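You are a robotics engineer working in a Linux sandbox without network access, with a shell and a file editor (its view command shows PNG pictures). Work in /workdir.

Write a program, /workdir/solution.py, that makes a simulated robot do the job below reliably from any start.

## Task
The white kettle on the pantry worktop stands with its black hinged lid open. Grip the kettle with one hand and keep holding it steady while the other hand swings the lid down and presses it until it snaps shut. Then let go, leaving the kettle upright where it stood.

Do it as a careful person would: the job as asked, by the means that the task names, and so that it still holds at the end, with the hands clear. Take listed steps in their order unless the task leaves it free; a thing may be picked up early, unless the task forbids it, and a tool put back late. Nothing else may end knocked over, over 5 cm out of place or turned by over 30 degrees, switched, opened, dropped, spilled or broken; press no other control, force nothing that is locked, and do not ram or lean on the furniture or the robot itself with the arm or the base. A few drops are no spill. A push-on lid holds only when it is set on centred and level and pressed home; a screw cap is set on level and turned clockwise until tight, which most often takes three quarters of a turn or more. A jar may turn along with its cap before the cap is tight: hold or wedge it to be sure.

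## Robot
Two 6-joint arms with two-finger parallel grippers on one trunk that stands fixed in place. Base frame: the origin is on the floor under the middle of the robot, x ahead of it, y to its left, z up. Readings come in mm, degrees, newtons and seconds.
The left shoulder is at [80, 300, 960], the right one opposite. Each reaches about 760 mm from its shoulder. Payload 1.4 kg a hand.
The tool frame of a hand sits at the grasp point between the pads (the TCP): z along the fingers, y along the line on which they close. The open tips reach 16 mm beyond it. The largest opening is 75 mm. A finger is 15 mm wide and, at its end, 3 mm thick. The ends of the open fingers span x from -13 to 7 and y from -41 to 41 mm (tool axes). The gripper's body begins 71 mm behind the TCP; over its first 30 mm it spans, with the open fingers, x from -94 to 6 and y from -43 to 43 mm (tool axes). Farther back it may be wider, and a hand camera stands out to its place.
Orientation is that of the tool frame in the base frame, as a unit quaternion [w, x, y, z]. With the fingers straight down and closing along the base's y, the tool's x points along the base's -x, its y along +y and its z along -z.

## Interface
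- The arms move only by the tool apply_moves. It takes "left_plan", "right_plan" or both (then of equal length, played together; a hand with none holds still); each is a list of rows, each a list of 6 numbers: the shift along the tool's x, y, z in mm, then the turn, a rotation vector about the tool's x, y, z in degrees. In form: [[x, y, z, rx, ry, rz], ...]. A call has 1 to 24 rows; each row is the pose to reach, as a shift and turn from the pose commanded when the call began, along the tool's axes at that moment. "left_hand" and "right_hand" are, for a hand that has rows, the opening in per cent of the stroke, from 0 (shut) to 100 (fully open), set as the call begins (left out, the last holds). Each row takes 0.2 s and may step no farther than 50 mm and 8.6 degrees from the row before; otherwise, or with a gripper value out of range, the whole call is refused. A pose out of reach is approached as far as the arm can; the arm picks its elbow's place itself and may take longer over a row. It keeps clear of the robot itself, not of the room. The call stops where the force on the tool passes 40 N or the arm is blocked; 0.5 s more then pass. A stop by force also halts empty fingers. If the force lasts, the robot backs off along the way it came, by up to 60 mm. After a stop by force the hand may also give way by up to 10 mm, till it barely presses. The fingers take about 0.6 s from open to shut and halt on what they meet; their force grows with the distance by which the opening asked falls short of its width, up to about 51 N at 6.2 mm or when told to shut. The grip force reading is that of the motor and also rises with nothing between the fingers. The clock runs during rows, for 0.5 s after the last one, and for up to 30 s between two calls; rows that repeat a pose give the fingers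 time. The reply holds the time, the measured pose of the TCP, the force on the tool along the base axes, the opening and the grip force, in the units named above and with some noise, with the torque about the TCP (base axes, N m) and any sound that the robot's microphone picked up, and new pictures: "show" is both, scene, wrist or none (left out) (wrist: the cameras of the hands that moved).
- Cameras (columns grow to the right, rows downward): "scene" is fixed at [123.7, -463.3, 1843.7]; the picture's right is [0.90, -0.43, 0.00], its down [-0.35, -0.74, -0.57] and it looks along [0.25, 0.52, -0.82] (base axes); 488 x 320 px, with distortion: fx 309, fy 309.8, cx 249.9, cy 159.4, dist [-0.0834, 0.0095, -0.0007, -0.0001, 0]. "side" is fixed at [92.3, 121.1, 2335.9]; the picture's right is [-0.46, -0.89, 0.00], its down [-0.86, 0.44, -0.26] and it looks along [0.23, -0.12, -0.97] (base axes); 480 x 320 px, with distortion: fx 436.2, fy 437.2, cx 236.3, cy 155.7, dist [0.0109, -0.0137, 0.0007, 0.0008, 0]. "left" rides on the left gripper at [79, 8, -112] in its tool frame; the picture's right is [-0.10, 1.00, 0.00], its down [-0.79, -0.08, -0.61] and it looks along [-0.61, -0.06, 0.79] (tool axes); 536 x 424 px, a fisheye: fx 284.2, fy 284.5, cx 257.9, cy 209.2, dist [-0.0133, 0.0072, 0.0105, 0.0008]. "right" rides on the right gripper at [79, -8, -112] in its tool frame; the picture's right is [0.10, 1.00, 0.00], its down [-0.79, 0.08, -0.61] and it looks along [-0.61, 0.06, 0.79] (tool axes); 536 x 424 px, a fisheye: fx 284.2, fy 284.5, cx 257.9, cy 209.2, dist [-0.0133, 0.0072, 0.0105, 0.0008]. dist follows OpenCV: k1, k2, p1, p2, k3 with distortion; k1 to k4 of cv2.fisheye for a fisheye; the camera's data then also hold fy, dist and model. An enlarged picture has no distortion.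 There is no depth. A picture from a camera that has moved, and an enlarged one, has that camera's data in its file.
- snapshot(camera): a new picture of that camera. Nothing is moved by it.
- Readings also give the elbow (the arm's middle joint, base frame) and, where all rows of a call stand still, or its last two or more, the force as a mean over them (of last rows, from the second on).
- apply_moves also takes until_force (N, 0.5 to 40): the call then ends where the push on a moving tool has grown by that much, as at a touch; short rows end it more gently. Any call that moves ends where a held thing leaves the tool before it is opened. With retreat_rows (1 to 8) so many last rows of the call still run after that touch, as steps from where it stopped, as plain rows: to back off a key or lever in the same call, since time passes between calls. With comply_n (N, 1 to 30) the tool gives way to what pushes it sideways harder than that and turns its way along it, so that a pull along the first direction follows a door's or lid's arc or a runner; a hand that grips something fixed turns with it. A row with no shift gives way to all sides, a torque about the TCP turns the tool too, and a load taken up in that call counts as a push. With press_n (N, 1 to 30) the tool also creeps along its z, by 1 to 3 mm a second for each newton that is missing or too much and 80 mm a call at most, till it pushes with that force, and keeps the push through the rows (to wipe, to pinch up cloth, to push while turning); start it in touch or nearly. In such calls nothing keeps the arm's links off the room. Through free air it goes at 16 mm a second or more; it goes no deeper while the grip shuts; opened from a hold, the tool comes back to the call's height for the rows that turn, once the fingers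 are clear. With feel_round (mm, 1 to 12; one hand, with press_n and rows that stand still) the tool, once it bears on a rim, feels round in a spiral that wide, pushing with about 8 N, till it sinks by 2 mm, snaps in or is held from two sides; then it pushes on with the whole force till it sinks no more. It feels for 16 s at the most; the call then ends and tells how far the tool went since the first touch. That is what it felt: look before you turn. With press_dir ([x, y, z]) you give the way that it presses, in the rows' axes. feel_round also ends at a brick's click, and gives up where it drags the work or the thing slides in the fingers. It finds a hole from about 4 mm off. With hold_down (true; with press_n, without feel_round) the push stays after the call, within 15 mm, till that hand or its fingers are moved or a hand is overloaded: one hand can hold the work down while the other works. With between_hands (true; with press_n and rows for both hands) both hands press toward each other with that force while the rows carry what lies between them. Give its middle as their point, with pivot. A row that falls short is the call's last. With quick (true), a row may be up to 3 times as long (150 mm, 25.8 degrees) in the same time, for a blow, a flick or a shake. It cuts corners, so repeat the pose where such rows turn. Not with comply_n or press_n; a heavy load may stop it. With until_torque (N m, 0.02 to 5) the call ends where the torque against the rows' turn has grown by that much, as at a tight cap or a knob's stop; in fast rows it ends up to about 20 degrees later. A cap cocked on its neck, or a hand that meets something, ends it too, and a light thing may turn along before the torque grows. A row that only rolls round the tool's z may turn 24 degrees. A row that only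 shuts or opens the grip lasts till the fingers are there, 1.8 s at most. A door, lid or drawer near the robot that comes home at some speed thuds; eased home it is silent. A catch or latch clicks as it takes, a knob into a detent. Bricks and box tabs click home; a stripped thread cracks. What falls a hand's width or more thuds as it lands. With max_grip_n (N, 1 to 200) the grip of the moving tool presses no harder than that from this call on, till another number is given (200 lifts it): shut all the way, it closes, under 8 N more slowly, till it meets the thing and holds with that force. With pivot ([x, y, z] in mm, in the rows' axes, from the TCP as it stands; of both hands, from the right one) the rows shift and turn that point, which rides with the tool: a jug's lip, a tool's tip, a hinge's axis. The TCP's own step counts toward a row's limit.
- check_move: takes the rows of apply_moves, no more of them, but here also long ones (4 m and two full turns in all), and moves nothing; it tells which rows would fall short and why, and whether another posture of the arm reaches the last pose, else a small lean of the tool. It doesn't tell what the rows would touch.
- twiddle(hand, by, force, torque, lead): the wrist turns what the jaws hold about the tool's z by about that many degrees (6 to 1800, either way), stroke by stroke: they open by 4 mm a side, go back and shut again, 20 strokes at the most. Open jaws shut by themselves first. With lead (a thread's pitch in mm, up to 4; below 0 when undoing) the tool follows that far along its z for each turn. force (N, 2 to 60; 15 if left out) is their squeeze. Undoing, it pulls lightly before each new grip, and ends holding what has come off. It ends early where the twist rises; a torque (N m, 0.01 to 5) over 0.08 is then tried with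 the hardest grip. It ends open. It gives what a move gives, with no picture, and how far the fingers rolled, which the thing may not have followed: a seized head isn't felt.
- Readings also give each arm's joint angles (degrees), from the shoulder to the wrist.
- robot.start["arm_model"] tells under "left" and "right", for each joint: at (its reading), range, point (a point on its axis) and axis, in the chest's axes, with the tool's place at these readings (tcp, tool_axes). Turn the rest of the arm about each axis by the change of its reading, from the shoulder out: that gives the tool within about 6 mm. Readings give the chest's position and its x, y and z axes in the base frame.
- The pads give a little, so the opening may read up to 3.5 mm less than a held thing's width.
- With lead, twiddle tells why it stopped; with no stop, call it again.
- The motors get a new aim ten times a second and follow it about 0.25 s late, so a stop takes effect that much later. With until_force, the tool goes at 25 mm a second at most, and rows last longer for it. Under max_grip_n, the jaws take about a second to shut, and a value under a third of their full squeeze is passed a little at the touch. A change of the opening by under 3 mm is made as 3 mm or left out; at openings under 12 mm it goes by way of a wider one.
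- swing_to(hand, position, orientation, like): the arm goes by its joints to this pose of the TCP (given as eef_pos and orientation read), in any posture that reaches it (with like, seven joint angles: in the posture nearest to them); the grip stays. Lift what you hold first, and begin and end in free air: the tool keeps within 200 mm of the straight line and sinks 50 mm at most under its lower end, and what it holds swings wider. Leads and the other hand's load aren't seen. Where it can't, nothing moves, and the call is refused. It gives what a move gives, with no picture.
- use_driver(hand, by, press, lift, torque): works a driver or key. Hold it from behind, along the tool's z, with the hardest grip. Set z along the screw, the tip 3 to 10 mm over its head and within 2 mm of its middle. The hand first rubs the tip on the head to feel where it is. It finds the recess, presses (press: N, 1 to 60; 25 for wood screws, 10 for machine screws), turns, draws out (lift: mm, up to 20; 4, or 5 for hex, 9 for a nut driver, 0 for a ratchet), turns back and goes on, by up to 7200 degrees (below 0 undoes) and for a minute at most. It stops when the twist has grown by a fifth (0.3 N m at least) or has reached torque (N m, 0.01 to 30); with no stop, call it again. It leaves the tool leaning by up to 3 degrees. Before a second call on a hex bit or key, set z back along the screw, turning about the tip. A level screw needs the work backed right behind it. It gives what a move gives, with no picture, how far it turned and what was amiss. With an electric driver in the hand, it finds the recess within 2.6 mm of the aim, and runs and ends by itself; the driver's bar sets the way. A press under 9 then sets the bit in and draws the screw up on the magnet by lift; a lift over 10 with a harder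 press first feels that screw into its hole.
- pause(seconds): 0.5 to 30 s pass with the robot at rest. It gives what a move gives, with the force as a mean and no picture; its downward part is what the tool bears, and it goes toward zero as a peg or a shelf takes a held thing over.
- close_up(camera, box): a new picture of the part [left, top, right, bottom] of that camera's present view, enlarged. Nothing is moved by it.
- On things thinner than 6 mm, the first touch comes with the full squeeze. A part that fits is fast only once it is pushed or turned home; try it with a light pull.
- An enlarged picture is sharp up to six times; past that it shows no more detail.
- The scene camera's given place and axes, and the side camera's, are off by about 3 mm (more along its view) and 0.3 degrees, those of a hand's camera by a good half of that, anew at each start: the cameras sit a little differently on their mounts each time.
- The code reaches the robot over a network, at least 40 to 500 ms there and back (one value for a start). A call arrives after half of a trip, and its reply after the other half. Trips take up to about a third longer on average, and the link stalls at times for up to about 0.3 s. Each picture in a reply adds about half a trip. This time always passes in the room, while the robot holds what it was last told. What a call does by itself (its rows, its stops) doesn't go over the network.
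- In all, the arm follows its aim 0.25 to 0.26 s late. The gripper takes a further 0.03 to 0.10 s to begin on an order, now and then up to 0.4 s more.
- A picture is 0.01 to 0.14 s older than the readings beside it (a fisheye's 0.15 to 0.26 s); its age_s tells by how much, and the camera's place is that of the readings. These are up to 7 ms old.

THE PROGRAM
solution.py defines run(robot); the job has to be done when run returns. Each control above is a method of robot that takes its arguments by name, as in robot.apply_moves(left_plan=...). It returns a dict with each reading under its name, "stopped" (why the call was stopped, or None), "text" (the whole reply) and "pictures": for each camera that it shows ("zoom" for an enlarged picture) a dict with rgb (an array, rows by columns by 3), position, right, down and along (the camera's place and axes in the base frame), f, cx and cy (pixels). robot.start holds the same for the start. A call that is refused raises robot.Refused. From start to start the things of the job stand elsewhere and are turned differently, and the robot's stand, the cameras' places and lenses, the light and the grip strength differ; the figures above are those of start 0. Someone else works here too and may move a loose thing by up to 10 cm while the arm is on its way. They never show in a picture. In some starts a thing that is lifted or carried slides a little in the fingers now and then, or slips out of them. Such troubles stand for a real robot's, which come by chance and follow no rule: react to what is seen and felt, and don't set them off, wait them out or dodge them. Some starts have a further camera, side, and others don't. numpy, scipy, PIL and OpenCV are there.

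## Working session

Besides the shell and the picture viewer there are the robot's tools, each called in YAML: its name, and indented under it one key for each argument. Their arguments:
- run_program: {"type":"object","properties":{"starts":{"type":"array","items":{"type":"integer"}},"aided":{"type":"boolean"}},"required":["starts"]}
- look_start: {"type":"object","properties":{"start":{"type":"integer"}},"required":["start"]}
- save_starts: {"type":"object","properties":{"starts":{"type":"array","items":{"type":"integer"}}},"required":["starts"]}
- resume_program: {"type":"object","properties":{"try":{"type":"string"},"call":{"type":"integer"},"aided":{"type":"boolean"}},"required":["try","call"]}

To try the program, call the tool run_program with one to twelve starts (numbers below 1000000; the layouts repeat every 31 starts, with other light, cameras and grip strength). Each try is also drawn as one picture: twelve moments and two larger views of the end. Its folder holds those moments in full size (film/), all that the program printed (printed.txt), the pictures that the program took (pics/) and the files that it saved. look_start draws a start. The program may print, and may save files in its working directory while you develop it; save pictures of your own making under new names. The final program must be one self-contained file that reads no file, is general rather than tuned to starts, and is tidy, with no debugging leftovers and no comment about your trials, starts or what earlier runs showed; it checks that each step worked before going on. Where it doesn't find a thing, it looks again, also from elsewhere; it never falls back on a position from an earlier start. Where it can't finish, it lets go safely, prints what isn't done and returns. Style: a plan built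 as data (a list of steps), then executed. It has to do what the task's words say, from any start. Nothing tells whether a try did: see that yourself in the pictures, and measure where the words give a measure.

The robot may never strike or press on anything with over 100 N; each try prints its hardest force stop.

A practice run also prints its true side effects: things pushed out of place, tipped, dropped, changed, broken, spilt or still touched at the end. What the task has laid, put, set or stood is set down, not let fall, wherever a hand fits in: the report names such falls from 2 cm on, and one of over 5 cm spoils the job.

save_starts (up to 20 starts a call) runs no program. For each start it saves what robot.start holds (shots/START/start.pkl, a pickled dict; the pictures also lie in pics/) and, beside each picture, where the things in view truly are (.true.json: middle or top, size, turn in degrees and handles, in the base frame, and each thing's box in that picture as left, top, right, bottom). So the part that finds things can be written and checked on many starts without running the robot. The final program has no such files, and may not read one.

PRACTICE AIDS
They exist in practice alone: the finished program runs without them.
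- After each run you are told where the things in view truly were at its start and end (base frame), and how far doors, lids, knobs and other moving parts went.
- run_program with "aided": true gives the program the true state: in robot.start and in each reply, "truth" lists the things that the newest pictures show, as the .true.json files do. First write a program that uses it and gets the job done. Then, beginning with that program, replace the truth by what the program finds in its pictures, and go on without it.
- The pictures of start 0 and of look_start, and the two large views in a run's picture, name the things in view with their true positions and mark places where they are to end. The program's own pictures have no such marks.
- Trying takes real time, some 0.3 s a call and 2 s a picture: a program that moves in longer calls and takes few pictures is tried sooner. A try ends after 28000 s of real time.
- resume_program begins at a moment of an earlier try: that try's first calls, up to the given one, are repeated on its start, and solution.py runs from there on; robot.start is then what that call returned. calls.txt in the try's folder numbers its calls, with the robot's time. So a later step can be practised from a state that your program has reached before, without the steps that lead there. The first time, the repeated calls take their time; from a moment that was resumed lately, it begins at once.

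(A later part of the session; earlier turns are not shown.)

```bash
cd /workdir
ls src; cat src/g_motion.py | head -50
```

```text
a_base.py
b_kettle.py
c_arm.py
d_shape.py
dev_exp1.py
dev_exp2.py
dev_exp3.py
dev_exp4.py
dev_room.py
dev_vis.py
e_sight.py
f_plan.py
g_motion.py

# ---------------------------------------------------------------- moving

def joint_path(vias, samples):
    """Joints along straight legs through the via points (batches of them)."""
    t = np.linspace(0, 1, samples + 1)[1:, None]
    legs = [a[..., None, :] + t * (b - a)[..., None, :] for a, b in zip(vias, vias[1:])]
    return np.concatenate(np.broadcast_arrays(*legs), -2)


def find_route(arm, start, goal, opening, clearance):
    """Joints along a short way from start to goal that keeps clear; also its least clearance."""
    ends = np.array([clearance(arm.balls(joints, opening)) for joints in (start, goal)])
    tips = arm.pose(np.array([start, goal]))[0]

    def survey(vias):
        path = joint_path([start, vias[:, :6], vias[:, 6:], goal], 7)
        centres, radii = arm.balls(path, opening)
        gaps = clearance((centres, radii))
        tip = arm.pose(path)[0]
        wanted = np.minimum((ends[:, None, None] + 0.3 * norm(tip - tips[:, None, None])).min(0) - 2, 60)
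        travel = norm(np.diff(tip, axis=1)).sum(1) / 300 + norm(np.diff(path, axis=1)).sum(1) / 2
        cost = (travel + lack(gaps, wanted, 8).max(1) + lack(arm.room(path[:, 3:-3]), 6 * DEG, 2 * DEG).max(1)
                + lack(path[..., 2], 22 * DEG, 5 * DEG).max(1))
        return cost, path, gaps

    direct = np.concatenate([start + (goal - start) / 3, start + 2 * (goal - start) / 3])
    spread = np.tile(np.radians([15, 18, 22, 25, 22, 25]), 2)
    vias, _ = improve(lambda v: survey(v)[0], direct, spread, rounds=10, tries=40)
    _, path, gaps = survey(vias[None])
    return path[0], gaps.min()


class Hand:
    """One arm as it is commanded and read.

    `sag` is how far the reading rests from the command, and `bias` how far the tool truly is
    from the reading. Poses given to the methods are true ones.
    """

    def __init__(self, station, side):
        self.station, self.side = station, side
        self.arm = Arm(side, station.reply)
        self.command = self.reading
        self.sag, self.bias = np.zeros(6), np.zeros(6)

    @property
    def reading(self):
        w, x, y, z = self.station.reply[self.side + "_orientation"]
        return np.array(self.station.reply[self.side + "_eef_pos"], float), Rotation.from_quat([x, y, z, w]).as_matrix()
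```

```bash
cd /workdir && ls && wc -l src/*.py && cat src/a_base.py src/b_kettle.py
```

```text
a.txt
b.txt
calib.pkl
calib2.pkl
dev.py
mont.py
pics
runs
shape.pkl
shots
solution.py
src
src_old1
start0
t1.py
t10.py
t11.py
t12.py
t13.py
t14.py
t15.py
t2.py
t3.py
t4.py
t5.py
t6.py
t7.py
t8.py
t9.py
tab.py
  124 src/a_base.py
   78 src/b_kettle.py
  112 src/c_arm.py
  113 src/d_shape.py
   55 src/dev_exp1.py
   41 src/dev_exp2.py
   57 src/dev_exp3.py
   30 src/dev_exp4.py
   24 src/dev_room.py
   23 src/dev_vis.py
  264 src/e_sight.py
  162 src/f_plan.py
  113 src/g_motion.py
 1196 total
"""Hold the kettle by its handle with one hand and shut its lid with the other.

Lengths are in mm and angles in radians. The kettle's frame has its origin on the
worktop under the body's axis, x towards the handle and z up. A pose is a pair of a
position and a rotation matrix.
"""
from functools import cached_property

import cv2
import numpy as np
from scipy import ndimage
from scipy.spatial.transform import Rotation

DEG = np.pi / 180
UP = np.array([0.0, 0.0, 1.0])
SIDES = ("left", "right")


class Trouble(Exception):
    """A step did not work out."""


# ---------------------------------------------------------------- geometry

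def vec(*parts):
    return np.stack(np.broadcast_arrays(*parts), -1).astype(float)


def dot(a, b):
    return np.einsum("...i,...i->...", a, b)


def norm(a):
    return np.sqrt(dot(a, a))


def unit(a):
    return a / np.maximum(norm(a), 1e-9)[..., None]


def wrap(angle):
    return (angle + np.pi) % (2 * np.pi) - np.pi


def turn(rotvec):
    return Rotation.from_rotvec(rotvec).as_matrix()


def rotvec_of(matrix):
    return Rotation.from_matrix(matrix).as_rotvec()


def rotate(matrix, v):
    return np.einsum("...ij,...j->...i", matrix, v)


def tool_axes(heading, dip, roll):
    """The tool pointing to `heading`, `dip` below level; with no roll its camera hangs beneath."""
    heading, dip, roll = np.broadcast_arrays(heading, dip, roll)
    z = vec(np.cos(heading) * np.cos(dip), np.sin(heading) * np.cos(dip), -np.sin(dip))
    level = vec(-np.sin(heading), np.cos(heading), 0)
    x = np.cos(roll)[..., None] * np.cross(level, z) + np.sin(roll)[..., None] * level
    return np.stack([x, np.cross(z, x), z], -1)


def segment_distance(points, a, b):
    a, ab = np.asarray(a, float), np.subtract(b, a).astype(float)
    t = np.clip((points - a) @ ab / (ab @ ab), 0, 1)
    return norm(points - a - t[..., None] * ab)


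def cylinder_distance(radial, axial):
    """Signed distance from the excesses over a cylinder's radius and half length."""
    return np.hypot(np.maximum(radial, 0), np.maximum(axial, 0)) + np.minimum(np.maximum(radial, axial), 0)



def rounded(corners, radii, counts):
    """Points along a polyline whose corners are rounded off, `counts` of them on its straight parts."""
    points, last = [], corners[0]
    t = np.linspace(0, 1, 7, endpoint=False)[:, None]
    for before, corner, after, radius, count in zip(corners, corners[1:], corners[2:], radii, counts):
        a, b = corner + radius * unit(before - corner), corner + radius * unit(after - corner)
        points += [np.linspace(last, a, count, endpoint=False), (1 - t) ** 2 * a + 2 * t * (1 - t) * corner + t * t * b]
        last = b
    return np.vstack(points + [np.linspace(last, corners[-1], counts[-1])])


def combinations(*values):
    return np.stack(np.meshgrid(*values, indexing="ij"), -1).reshape(-1, len(values))


def between(a, b, step, angle):
    """Poses on the straight way from a to b, at most `step` and `angle` apart, without a."""
    spin = rotvec_of(b[1] @ a[1].T)
    count = int(np.ceil(max(norm(b[0] - a[0]) / step, norm(spin) / angle, 1e-6)))
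    return [(a[0] + t * (b[0] - a[0]), turn(t * spin) @ a[1]) for t in np.arange(1, count + 1) / count]


def backed(pose, distance):
    return pose[0] - distance * pose[1][:, 2], pose[1]


def offset_between(a, b):
    """Shift and rotation vector, in the base frame, that take pose a to pose b."""
    return np.concatenate([b[0] - a[0], rotvec_of(b[1] @ np.swapaxes(a[1], -1, -2))], -1)


def displaced(pose, offset):
    return pose[0] + offset[..., :3], turn(offset[..., 3:]) @ pose[1]


def chained(a, b):
    """Pose b, given in the frame of pose a."""
    return a[0] + rotate(a[1], b[0]), a[1] @ b[1]


def inverse(pose):
    back = np.swapaxes(pose[1], -1, -2)
    return -rotate(back, pose[0]), back


def as_pose(offset):
    return offset[..., :3], turn(offset[..., 3:])


# ---------------------------------------------------------------- the kettle

WORKTOP = 910.0
FOOT_RADIUS, FOOT_HEIGHT, BODY_HEIGHT = 78.0, 14.3, 196.0
SPOUT = np.array([[-58, 0, 175], [-72, 0, 190]], float)
HANDLE = rounded(np.array([[66, 0, 177.8], [121, 0, 182.5], [128.7, 0, 50.3], [82, 0, 35.7]]), (33, 26), (7, 22, 7))
HANDLE_RADIUS = 11.2
GAUGE_BEARING, GAUGE_HALF_WIDTH, GAUGE_HEIGHTS = -102 * DEG, 12.3, (33.6, 144.3)
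SWITCH_BEARING, SWITCH_MIDDLE, SWITCH_HALF_SIZE = -60 * DEG, np.array([112, 0, 20.7]), np.array([15, 12.7, 2.6])
HINGE = np.array([61.0, 0.0, 199.0])
LID_OPEN, LID_AJAR = 82 * DEG, 3 * DEG      # standing open, and lying on its catch
LID_MIDDLE, LID_RADIUS, LID_END = 61.4, 58.7, 104.5
KNOB = np.array([[74.3, 0, 8], [74.3, 0, 23.5]])
KNOB_RADIUS = 11.8


def wall_radius(height):
    return 81.5 - 0.106 * height


def lid_top(out, across):
    """The height of the lid's domed top, in the lid's frame."""
    return 10.6 - 7.1 * np.minimum(np.hypot(out - LID_MIDDLE, across) / (LID_RADIUS - 2.5), 1) ** 2


def lid_axes(angle):
    """The lid's frame at the hinge: out along the lid, across it, and out of its top."""
    c, s = np.cos(angle), np.sin(angle)
    return np.stack([vec(-c, 0, s), vec(0 * c, -1, 0), vec(s, 0, c)], -1)


class Kettle:
    """Where the kettle stands, and how far points of the base frame are from its parts."""

    def __init__(self, position, yaw):
        self.position, self.yaw = np.asarray(position, float), float(wrap(yaw))
        self.axes = turn(UP * self.yaw)

    def local(self, points):
        return (points - self.position) @ self.axes

    def world(self, points):
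        return points @ self.axes.T + self.position

    def on_lid(self, points, angle):
        return self.world(HINGE + rotate(lid_axes(angle), points))

    def in_lid(self, points, angle):
        return rotate(np.swapaxes(lid_axes(angle), -1, -2), self.local(points) - HINGE)

    def body_distance(self, points):
        p = self.local(points)
        wall = np.hypot(p[..., 0], p[..., 1]) - wall_radius(np.clip(p[..., 2], 0, BODY_HEIGHT))
        body = cylinder_distance(wall, np.abs(p[..., 2] - BODY_HEIGHT / 2) - BODY_HEIGHT / 2)
        return np.minimum(body, segment_distance(p, *SPOUT) - 9)

    def switch_distance(self, points):
        p = self.local(points) @ turn(UP * SWITCH_BEARING)
        return segment_distance(p, SWITCH_MIDDLE * [0.7, 1, 1], SWITCH_MIDDLE) - 17

    def handle_distance(self, points):
        p = self.local(points)
        corners = HANDLE[[0, 9, 13, 36, 40, -1]]
        return np.min([segment_distance(p, a, b) for a, b in zip(corners, corners[1:])], 0) - HANDLE_RADIUS

    def lid_distance(self, points, angle):
        out, across, height = np.moveaxis(self.in_lid(points, angle), -1, 0)
        beyond = np.maximum(np.hypot(out - LID_MIDDLE, across) - LID_RADIUS, out - LID_END)
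        return cylinder_distance(beyond, np.maximum(height - lid_top(out, across), -6 - height))

    def knob_distance(self, points, angle):
        return segment_distance(self.in_lid(points, angle), KNOB[0], KNOB[1] - 5 * UP) - KNOB_RADIUS

    def distance(self, points, angle):
        return np.min([self.body_distance(points), self.switch_distance(points), self.handle_distance(points),
                       self.lid_distance(points, angle), self.knob_distance(points, angle)], 0)
```

```bash
cd /workdir && cat src/c_arm.py && cut -c1-200 src/d_shape.py | head -60
```

```text
# ---------------------------------------------------------------- the arms

FINGERTIP = np.array([1.0, 0.0, 11.0])      # middle of the shut fingers' end, in the tool frame
FINGERTIP_RADIUS = 6.0
STROKE = 75.0
STIFFNESS = np.array([80e3, 80e3, 80e3, 10e3, 10e3, 10e3])      # of the joints, N mm a radian
# Balls (x, y, z, radius) that fill a finger, y from its pad outwards, and the rest of the left hand.
FINGER_BALLS = np.array([
    [2, 2, 12, 4], [-7, 2, 12, 4], [2, 3, -3, 4], [-10, 3, -3, 4], [-22, 3, -4, 4],
    [0, 7, -21, 7], [-20, 7, -21, 7], [-40, 6, -23, 6], [-4, 11, -40, 11], [-30, 11, -40, 11],
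    [-58, 9, -42, 9], [-7, 14, -58, 14], [-44, 14, -58, 14], [-80, 14, -60, 14]], float)
PALM_BALLS = np.array(
    [[x, y, -84, 16] for x in (-9, -44, -79) for y in (-28, 0, 28)]
    + [[-44, 0, z, 32] for z in (-105, -135, -165, -190)] + [[-72, 0, -100, 22]]
    + [[x, 4, -125, 9] for x in (0, 22, 44, 64)] + [[86, 9, -121, 17]], float)
FINGER_COUNT = 2 * len(FINGER_BALLS)


class Arm:
    """Kinematics and bulk of one arm.

    Its joints here are: heading of the arm's plane, rise of the upper arm, bend of the
    elbow, and the wrist's pitch, yaw and roll. All methods take batches.
    """

    def __init__(self, side, start):
        model = start["arm_model"][side]
        chest = np.array(start["chest axes"], float).T
        points = np.array(model["point"]) @ chest.T + start["chest position"]
        tcp = chest @ model["tcp"] + start["chest position"]
        axes = chest @ np.array(model["tool_axes"]).T
        wrist = points[6] + axes[:, 2] * ((points[5] - points[6]) @ axes[:, 2])
        self.side = side
        self.root = np.array([points[0, 0], points[0, 1], points[1, 2]])
        self.lengths = (norm(points[1] - self.root), norm(points[3] - points[1]),
                        norm(points[4] - points[3]), norm(wrist - points[4]))
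        self.offset = (tcp - wrist) @ axes
        used = [0, 1, 3, 4, 5, 6]
        ranges = np.radians(np.array(model["range"])[used] - np.array(model["at"])[used, None])
        mirror = 1 if side == "right" else -1
        signs = np.array([mirror, -1, 1, 1, -mirror, mirror])
        self.palm = PALM_BALLS * [1, -mirror, 1, 1]
        self.limits = np.sort(self.solve(tcp, axes)[0][:, None] + signs[:, None] * ranges, axis=1)

    def solve(self, position, axes):
        """Joints for a pose of the tool, and the reach that is left."""
        out, upper, fore, neck = self.lengths
        wrist = position - rotate(axes, self.offset) - self.root
        heading = np.arctan2(wrist[..., 1], wrist[..., 0])
        ahead, left = vec(np.cos(heading), np.sin(heading), 0), vec(-np.sin(heading), np.cos(heading), 0)
        x, z = axes[..., 0], axes[..., 2]
        yaw = np.arcsin(np.clip(dot(z, left), -1, 1))
        slope = np.arctan2(z[..., 2], dot(z, ahead))
        r, h = dot(wrist, ahead) - out - neck * np.cos(slope), wrist[..., 2] - neck * np.sin(slope)
        span = np.hypot(r, h)
        bend = np.arccos(np.clip((span ** 2 - upper ** 2 - fore ** 2) / (2 * upper * fore), -1, 1))
        rise = np.arctan2(h, r) + np.arctan2(fore * np.sin(bend), upper + fore * np.cos(bend))
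        under = np.sin(slope)[..., None] * ahead - np.cos(slope)[..., None] * UP
        roll = np.arctan2(dot(x, np.cross(z, under)), dot(x, under))
        return vec(heading, rise, bend, wrap(rise - bend - slope), yaw, roll), upper + fore - span

    def chain(self, joints):
        """Shoulder, elbow, forearm's end, wrist and wrist motor, and the tool's pose."""
        out, upper, fore, neck = self.lengths
        heading, rise, bend, pitch, yaw, roll = np.moveaxis(joints, -1, 0)

        def along(slope):
            return vec(np.cos(heading) * np.cos(slope), np.sin(heading) * np.cos(slope), np.sin(slope))

        shoulder = self.root + out * along(0 * rise)
        elbow = shoulder + upper * along(rise)
        cuff = elbow + fore * along(rise - bend)
        forward, under = along(rise - bend - pitch), along(rise - bend - pitch - np.pi / 2)
        wrist = cuff + neck * forward
        z = np.cos(yaw)[..., None] * forward + np.sin(yaw)[..., None] * np.cross(forward, under)
        x = np.cos(roll)[..., None] * under + np.sin(roll)[..., None] * np.cross(z, under)
        axes = np.stack([x, np.cross(z, x), z], -1)
        knuckle = elbow + 55 * along(rise - bend + 75 * DEG)
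        return (shoulder, elbow, knuckle, cuff, wrist, wrist - 65 * under), (wrist + rotate(axes, self.offset), axes)

    def pose(self, joints):
        return self.chain(joints)[1]

    def room(self, joints):
        """The angle left to the nearest joint limit."""
        return np.minimum(joints - self.limits[:, 0], self.limits[:, 1] - joints).min(-1)

    def preload(self, joints):
        """How far to command the soft joints on, for each newton that the fingertip is to press down."""
        position, axes = self.pose(joints[..., None, :] + 1e-4 * np.eye(7, 6, -1))
        heights = (position + rotate(axes, FINGERTIP))[..., 2]
        return (heights[..., :1] - heights[..., 1:]) / 1e-4 / STIFFNESS

    def balls(self, joints, opening):
        """Centres and radii of balls that fill the arm, the fingers first."""
        (shoulder, elbow, knuckle, cuff, wrist, motor), (position, axes) = self.chain(joints)
        finger = FINGER_BALLS + [0, opening / 2, 0, 0]
        hand = np.vstack([finger, finger * [1, -1, 1, 1], self.palm])
        links = [(motor, 40), ((motor + cuff) / 2, 30), (cuff, 42), (elbow, 48), (knuckle, 45)]
        links += [(knuckle + t * (cuff - knuckle), 38) for t in (0.2, 0.4, 0.6, 0.8)]
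        links += [(shoulder + t * (elbow - shoulder), 40) for t in (0.3, 0.55, 0.8)]
        centres = np.concatenate([position[..., None, :] + hand[:, :3] @ np.swapaxes(axes, -1, -2),
                                  np.stack([centre for centre, _ in links], -2)], -2)
        return centres, np.concatenate([hand[:, 3], [radius for _, radius in links]])

FINGER_ONE, FINGER_TWO = np.arange(FINGER_COUNT).reshape(2, -1)
LINKS = FINGER_COUNT + len(PALM_BALLS)
CONVEX_GROUPS = (FINGER_ONE, FINGER_TWO, FINGER_COUNT + np.arange(9), FINGER_COUNT + np.arange(9, 14),
                 FINGER_COUNT + np.arange(14, 19), LINKS + np.arange(3), LINKS + np.array([2, 4, 5, 6, 7, 8]),
                 LINKS + np.array([3, 4]), LINKS + np.array([3, 9, 10, 11]))



# ---------------------------------------------------------------- the kettle's outline

ROUND_PARTS = ("body", "foot", "rim", "lip")          # these look alike from all sides
PARTS = ROUND_PARTS + ("gauge", "handle", "switch", "lid", "knob")
AT_ORIGIN = Kettle([0, 0, 0], 0)


def circle(count):
    return np.linspace(0, 2 * np.pi, count, endpoint=False)


def revolved(profile, count):
    radius, height = np.asarray(profile, float).T[:, :, None]
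    return vec(radius * np.cos(circle(count)), radius * np.sin(circle(count)), height)


def on_wall(bearing, height, inset=0.0):
    spout = 21.8 * np.exp(-(wrap(bearing - np.pi) / 0.3) ** 2) * np.clip((height - 147.5) / 46, 0, 1) ** 2
    radius = wall_radius(height) + spout - inset
    return vec(radius * np.cos(bearing), radius * np.sin(bearing), height)


def with_normals(points):
    """A grid of points, closed along its second axis, and its outward normals."""
    normals = unit(np.cross(np.roll(points, -1, 1) - np.roll(points, 1, 1), np.gradient(points, axis=0)))
    return points, normals * np.sign(dot(normals, points - points.mean(1, keepdims=True)).sum())


def kettle_surfaces():
    """The parts that show by their silhouettes; the lid and its knob are in the lid's frame."""
    outward = np.cross(unit(np.gradient(HANDLE, axis=0)), [0, 1, 0])[:, None]
    section = revolved([[HANDLE_RADIUS, 0]], 24)
    handle = HANDLE[:, None] + section[..., :1] * outward + section * [0, 1, 0]

    skirt = [[50.6, -6.2], [52.6, -6.2], [53.6, -5.2], [53.6, -3.2]]
    brim = [[56.9, -1.6], [58.2, -0.6], [LID_RADIUS, 0.9], [57.9, 2.7]]
    dome = [[r, lid_top(LID_MIDDLE, r)] for r in (56, 50, 39, 25, 11)]
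    lid = revolved(skirt + brim + dome, 72)
    inset = np.minimum(0.8 * (LID_RADIUS - norm(lid[..., :2])), 9)
    lid[..., 0] = np.minimum(lid[..., 0] + LID_MIDDLE, LID_END - inset)

    t = np.linspace(-1.3, 1.45, 8)
    knob = revolved(vec(KNOB_RADIUS * np.cos(t) ** 0.7, 5.6 * np.sin(t)), 20) + KNOB[1]
    paddle = revolved(vec(0.85 + 0.15 * np.cos(t), np.sin(t)), 24)
    paddle[..., :2] *= (norm(paddle[..., :2]) / (paddle[..., :2] ** 8).sum(-1) ** 0.125)[..., None]
    switch = (paddle * SWITCH_HALF_SIZE + SWITCH_MIDDLE) @ turn(UP * SWITCH_BEARING).T
    body = on_wall(circle(96), np.linspace(18, 162, 30)[:, None])
    return {part: with_normals(points) for part, points in
            dict(body=body, handle=handle, lid=lid, knob=knob, switch=switch).items()}


def kettle_borders():
    """Lines between light and dark: part, points, the way to the light side, and where they face."""
    around = circle(96)
    radial = vec(np.cos(around), np.sin(around), 0)
    borders = [("foot", FOOT_RADIUS * radial + FOOT_HEIGHT * UP, UP, radial),
               ("foot", FOOT_RADIUS * radial, -UP, radial),
               ("rim", on_wall(around, 192.5, 2.3), -UP, radial),
```

```bash
cd /workdir && cat src/e_sight.py
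```

```text
# ---------------------------------------------------------------- seeing

HAND_DOUBT = np.array([11, 11, 11, 3 * DEG, 3 * DEG, 4 * DEG])       # how far a tool may be off its reading
MOUNT_DOUBT = np.array([3, 3, 5, 0.3 * DEG, 0.3 * DEG, 0.3 * DEG])   # and a fixed camera off its given pose
KNOWN = np.full(6, 1e-4)
PLAIN_FIT = 0.55            # mean support of an outline that truly lies on the kettle


class View:
    """One picture with its camera's model, and a mask of what the robot hides in it.

    `mount` is the pose, as read, of what carries the camera: a tool, or the camera itself.
    A bias is the shift and turn, in the mount's axes, from there to where it truly is.
    """

    def __init__(self, picture, mount=None):
        self.picture = picture
        self.position = np.asarray(picture["position"], float)
        axes = np.stack([picture["right"], picture["down"], picture["along"]], -1).astype(float)
        self.on_hand = mount is not None
        self.mount = mount if self.on_hand else (self.position, axes)
        self.seat = chained(inverse(self.mount), (self.position, axes))
        self.doubt = HAND_DOUBT if self.on_hand else MOUNT_DOUBT
        self.focal = np.array([picture["f"], picture.get("fy", picture["f"])], float)
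        self.centre = np.array([picture["cx"], picture["cy"]], float)
        grey = picture["rgb"].astype(np.float32).mean(2)
        self.tone = cv2.GaussianBlur((grey / max(np.percentile(grey, 97), 40)) ** 0.7, (0, 0), 0.8).astype(np.float32)
        self.usable = np.zeros(grey.shape, np.uint8)
        self.usable[3:-3, 3:-3] = 1
        if picture.get("model") == "fisheye":
            rows, columns = np.indices(grey.shape)
            self.usable[np.hypot(columns - self.centre[0], rows - self.centre[1]) > 1.05 * self.focal[0]] = 0

    def camera(self, bias=np.zeros(6)):
        return chained(chained(self.mount, as_pose(bias)), self.seat)

    def camera_at(self, kettle, shift, bias):
        """The camera's pose in the frame of the kettle, once that is shifted by x, y, z and yaw."""
        placed = (kettle.position + shift[..., :3], turn((kettle.yaw + shift[..., 3:]) * UP))
        return chained(inverse(placed), self.camera(bias))

    def project(self, points, camera=None):
        """Pixels of points, seen from a camera posed in their frame; both may be batches."""
        position, axes = camera or self.camera()
        x, y, z = np.moveaxis((points - position[..., None, :]) @ axes, -1, 0)
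        model, k = self.picture.get("model"), self.picture.get("dist")
        if model == "fisheye":
            r = np.hypot(x, y) + 1e-9
            t = np.minimum(np.arctan2(r, z), 1.7)
            scale = t * (1 + t * t * (k[0] + t * t * (k[1] + t * t * (k[2] + t * t * k[3])))) / r
            return vec(x * scale, y * scale) * self.focal + self.centre
        x, y = x / np.maximum(z, 1), y / np.maximum(z, 1)
        if k is not None:
            r2 = np.minimum(x * x + y * y, 1.5)
            scale = 1 + r2 * (k[0] + r2 * (k[1] + r2 * k[4]))
            x, y = (x * scale + 2 * k[2] * x * y + k[3] * (r2 + 2 * x * x),
                    y * scale + 2 * k[3] * x * y + k[2] * (r2 + 2 * y * y))
        return vec(x, y) * self.focal + self.centre

    def lookup(self, image, pixels, layers=...):
        """The nearest values of an image, zero where the view is of no use."""
        height, width = self.usable.shape
        column = np.clip(np.rint(pixels[..., 0]), 0, width - 1).astype(int)
        row = np.clip(np.rint(pixels[..., 1]), 0, height - 1).astype(int)
        return image[layers, row, column] * self.usable[row, column]

    def shows(self, pixels):
        return self.lookup(self.usable, pixels) > 0

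    def cover(self, centres, radii):
        """Masks the hull of some balls."""
        points = (centres[:, None] + radii[:, None, None] * unit(combinations(*[[-1, 0, 1]] * 3))).reshape(-1, 3)
        points = points[unit(points - self.position) @ self.picture["along"] > 0.15]
        if len(points) > 2:
            hull = cv2.convexHull(np.rint(np.clip(self.project(points), -3000, 3000)).astype(np.int32))
            cv2.fillConvexPoly(self.usable, hull, 0)

    @cached_property
    def edge_maps(self):
        """For 16 directions, how clearly the picture brightens that way at or near each pixel."""
        dx, dy = (cv2.Sobel(self.tone, cv2.CV_32F, *order, scale=0.125) for order in ((1, 0), (0, 1)))
        strength, direction = clearness(np.hypot(dx, dy)), np.arctan2(dy, dx)
        width = 9 if self.on_hand else 5
        disc = cv2.getStructuringElement(cv2.MORPH_ELLIPSE, (width, width))
        maps = []
        for angle in circle(16):
            aligned = np.clip((np.cos(direction - np.float32(angle)) - 0.82) / 0.12, 0, 1)
            maps.append(cv2.GaussianBlur(cv2.dilate(strength * aligned, disc), (0, 0), 0.4 * width))
        return np.array(maps)


def clearness(slope):
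    """From 0 for no edge to 1 for a plain one, by the change of tone in a pixel."""
    return np.clip((slope - 0.006) / 0.04, 0, 1)


def direction_index(vectors):
    return np.rint(np.arctan2(vectors[..., 1], vectors[..., 0]) * 8 / np.pi).astype(int) % 16


class Edges:
    """The kettle's edges that a view should show from one pose of its camera, evenly spread."""

    def __init__(self, view, camera, lid_angle, spacing=4.0):
        points, tangents, lighter, parts = outline(camera[0], lid_angle)
        pixels, ahead, aside = (view.project(points + step, camera) for step in (0, 0.2 * tangents, 0.2 * lighter))
        normals = unit((ahead - pixels)[:, ::-1] * [1, -1])
        normals *= np.where(dot(normals, aside - pixels) < 0, -1, 1)[:, None]
        directions = direction_index(normals)
        cells = np.column_stack([pixels // spacing, directions // 4]).astype(np.int64) @ [1 << 24, 1 << 8, 1]
        keep = np.unique(cells, return_index=True)[1]
        keep = keep[~hidden(points[keep], camera[0], lid_angle)]
        self.view, self.points, self.parts = view, points[keep], parts[keep]
        self.pixels, self.normals, self.directions = pixels[keep], normals[keep], directions[keep]

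    def rough_scores(self, cameras):
        """How near the edges come to those of the picture from each of these camera poses."""
        pixels = self.view.project(self.points, cameras)
        return self.view.lookup(self.view.edge_maps, pixels, self.directions).mean(-1)

    def match(self, reach):
        """Looks along each normal for the edge: its offset in pixels, and how clear it is."""
        offsets = np.arange(-reach - 1, reach + 1.01, 0.5)
        line = self.pixels[:, None] + offsets[:, None] * self.normals[:, None]
        tangents = (self.normals[:, ::-1] * [1, -1])[:, None]
        profile = np.mean([cv2.remap(self.view.tone, (line + s * tangents).astype(np.float32), None, cv2.INTER_LINEAR,
                                     borderMode=cv2.BORDER_REPLICATE) for s in (-1, 0, 1)], 0)
        slope = profile[:, 2:] - profile[:, :-2]
        before, here, after = slope[:, :-2], slope[:, 1:-1], slope[:, 2:]
        peaks = (here >= before) & (here > after) & self.view.shows(line[:, 2:-2])
        merit = peaks * np.sqrt(np.maximum(here, 0)) * np.exp(-(offsets[2:-2] / reach) ** 2)
        best = np.arange(len(merit)), merit.argmax(1)
        curve = np.minimum(before[best] - 2 * here[best] + after[best], -1e-6)
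        found = offsets[2:-2][best[1]] + 0.25 * np.clip((before[best] - after[best]) / curve, -1, 1)
        return found, clearness(here[best]) * peaks[best] * self.view.shows(self.pixels)


class Fit:
    """How well a view bears out the kettle's outline, point by point."""

    def __init__(self, view, kettle, lid_angle, shift, bias):
        self.kettle = Kettle(kettle.position + shift[:3], kettle.yaw + shift[3])
        self.bias = bias
        edges = Edges(view, view.camera_at(kettle, shift, bias), lid_angle)
        found, clear = edges.match(3)
        seen = view.shows(edges.pixels)
        self.support, self.parts = (np.sqrt(clear) * np.exp(-0.5 * (found / 1.5) ** 2))[seen], edges.parts[seen]
        self.count = len(self.support)
        self.quality = self.support.sum() / (self.count + 10)
        self.evidence = (self.support - 0.3).sum()


def align(views, kettle, lid_angle, guess, spread, start, reaches):
    """Moves the kettle's edges onto those of the pictures.

    The unknowns are the kettle's shift and then each view's bias. `guess` and `spread` say what
    is known of them, and `reaches` how many pixels far each round looks for an edge.
    """
    x = np.array(start, float)
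    for reach in reaches:
        probes = x + 1e-3 * np.diag(spread)
        rows, misses, weights = [], [], []
        for i, view in enumerate(views):
            own = slice(4 + 6 * i, 10 + 6 * i)
            edges = Edges(view, view.camera_at(kettle, x[:4], x[own]), lid_angle)
            probed = view.project(edges.points, view.camera_at(kettle, probes[:, :4], probes[:, own]))
            found, clear = edges.match(reach)
            rows.append(1e3 * dot(probed - edges.pixels, edges.normals).T)
            misses.append(found)
            weights.append(0.1 * clear)
        rows, misses, weights = np.vstack(rows), np.concatenate(misses), np.concatenate(weights)
        step, scale = np.zeros(len(x)), max(0.3 * reach, 0.8)
        for width in (3, 2, 1.5, 1, 1):
            trust = weights / (1 + ((misses - rows @ step) / (width * scale)) ** 2) ** 2
            step = np.linalg.solve(rows.T @ (trust[:, None] * rows) + np.eye(len(x)),
                                   rows.T @ (trust * misses) - (x - guess) / spread)
        x = x + step * spread
    return x


def lock_on(view, kettle, lid_angle, shift_doubt, bias, bias_doubt):
    """The best fit of one view, searching round the kettle and the bias as they are supposed to be."""
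    guess, spread = np.concatenate([np.zeros(4), bias]), np.concatenate([shift_doubt, bias_doubt])
    edges = Edges(view, view.camera_at(kettle, guess[:4], bias), lid_angle, spacing=9.0)
    random = np.random.default_rng(0)
    trials, starts = guess + spread * random.normal(size=(2500, 10)), [guess]
    for shrink in (0.3, 0.12, 0):
        scores = edges.rough_scores(view.camera_at(kettle, trials[:, :4], trials[:, 4:]))
        leaders = trials[np.argsort(0.003 * norm((trials - guess) / spread) ** 2 - scores)[:25]]
        trials = np.vstack([leaders, np.repeat(leaders, 40, 0) + shrink * spread * random.normal(size=(1000, 10))])
        starts += list(leaders[:2 if shrink else 1])
    ends = [align([view], kettle, lid_angle, guess, spread, start, (14, 10, 7, 5, 4, 3)) for start in starts]
    return max((Fit(view, kettle, lid_angle, x[:4], x[4:]) for x in ends), key=lambda fit: fit.evidence)


# ---------------------------------------------------------------- finding the kettle

WORK_AREA = np.array([[300, -400, WORKTOP], [800, 400, WORKTOP + 310]])      # within reach of both hands


def likely_places(view, lid_angle, count):
    """Where the view shows something like the kettle's round parts, the likeliest first."""
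    (near, right, _), (far, left, _) = WORK_AREA
    heights = np.arange(-42, 43, 14) if view.on_hand else np.zeros(1)
    step = 12 if view.on_hand else 7
    places = combinations(np.arange(near, far, step), np.arange(right, left, step), WORKTOP + heights)
    middles = view.project(places + 100 * UP)
    to_eye = view.position - places
    away = np.hypot(to_eye[:, 0], to_eye[:, 1])
    band = np.where(norm(to_eye) > 220, np.arctan2(to_eye[:, 2], away) // (6 * DEG), np.nan)
    scores = np.zeros(len(places))
    for members in (np.flatnonzero(band == value) for value in np.unique(band[~np.isnan(band)])):
        eye = vec(np.median(away[members]), 0, np.median(to_eye[members, 2]))
        points, tangents, lighter, parts = outline(eye, lid_angle)
        keep = np.flatnonzero(parts < len(ROUND_PARTS))[::3]
        across = np.cross(tangents[keep], eye - points[keep])
        across = unit(across * np.sign(dot(across, lighter[keep]))[:, None])
        facing = turn(-np.arctan2(to_eye[members, 1], to_eye[members, 0])[:, None] * UP)
        pixels, aside = (view.project(places[members, None] + p @ facing) for p in (points[keep], points[keep] + across))
        found = view.lookup(view.edge_maps, pixels, direction_index(aside - pixels))
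        scores[members] = found.sum(1) / (0.5 * view.shows(pixels).sum(1) + 0.5 * len(keep))
    for _ in range(count):
        best = np.argmax(scores)
        yield places[best]
        scores[norm(middles - middles[best]) < 35 * view.focal[0] / norm(to_eye[best])] = -1


def sightings(view, lid_angle):
    """Kettles that one view plainly shows."""
    rough = []
    for place in likely_places(view, lid_angle, 5):
        for yaw in circle(24):
            camera = view.camera_at(Kettle(place, yaw), np.zeros(4), np.zeros(6))
            rough.append((Edges(view, camera, lid_angle, 7.0).rough_scores(camera), Kettle(place, yaw)))
    fits = []
    for _, kettle in sorted(rough, key=lambda entry: -entry[0])[:4]:
        doubt = np.array([15, 15, 8, 9 * DEG])
        found = lock_on(view, kettle, lid_angle, doubt, np.zeros(6), view.doubt).kettle
        level = Kettle([*found.position[:2], WORKTOP], found.yaw)
        fits.append(lock_on(view, level, lid_angle, doubt * [1, 1, 0.3, 0.6], np.zeros(6), view.doubt))
    return [fit.kettle for fit in sorted(fits, key=lambda fit: -fit.evidence)[:2] if fit.quality > 0.45]


def fit_together(views, kettle, lid_angle):
    """The fit of every view to one kettle, which is placed to suit them all."""
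    loose = np.array([12, 12, 12, 0, 0, 0])
    biases = [lock_on(view, kettle, lid_angle, KNOWN[:4], np.zeros(6), np.maximum(view.doubt, loose)).bias for view in views]
    guess = np.concatenate([[0, 0, WORKTOP - kettle.position[2], 0], np.zeros(6 * len(views))])
    spread = np.concatenate([[40, 40, 4, 15 * DEG]] + [view.doubt for view in views])
    x = align(views, kettle, lid_angle, guess, spread, np.concatenate([np.zeros(4)] + biases), (8, 6, 5, 4, 3))
    return [Fit(view, kettle, lid_angle, x[:4], bias) for view, bias in zip(views, x[4:].reshape(-1, 6))]


def find_kettle(views, lid_angles):
    """The lid's angle and the views' fits, if two of them agree on a kettle."""
    for view in views:
        options = [(angle, fit_together(views, kettle, angle))
                   for kettle in sightings(view, lid_angles[0]) for angle in lid_angles]
        options = [option for option in options if sum(fit.quality > PLAIN_FIT for fit in option[1]) >= 2]
        if options:
            return max(options, key=lambda option: sum(fit.evidence for fit in option[1]))
    return None
```

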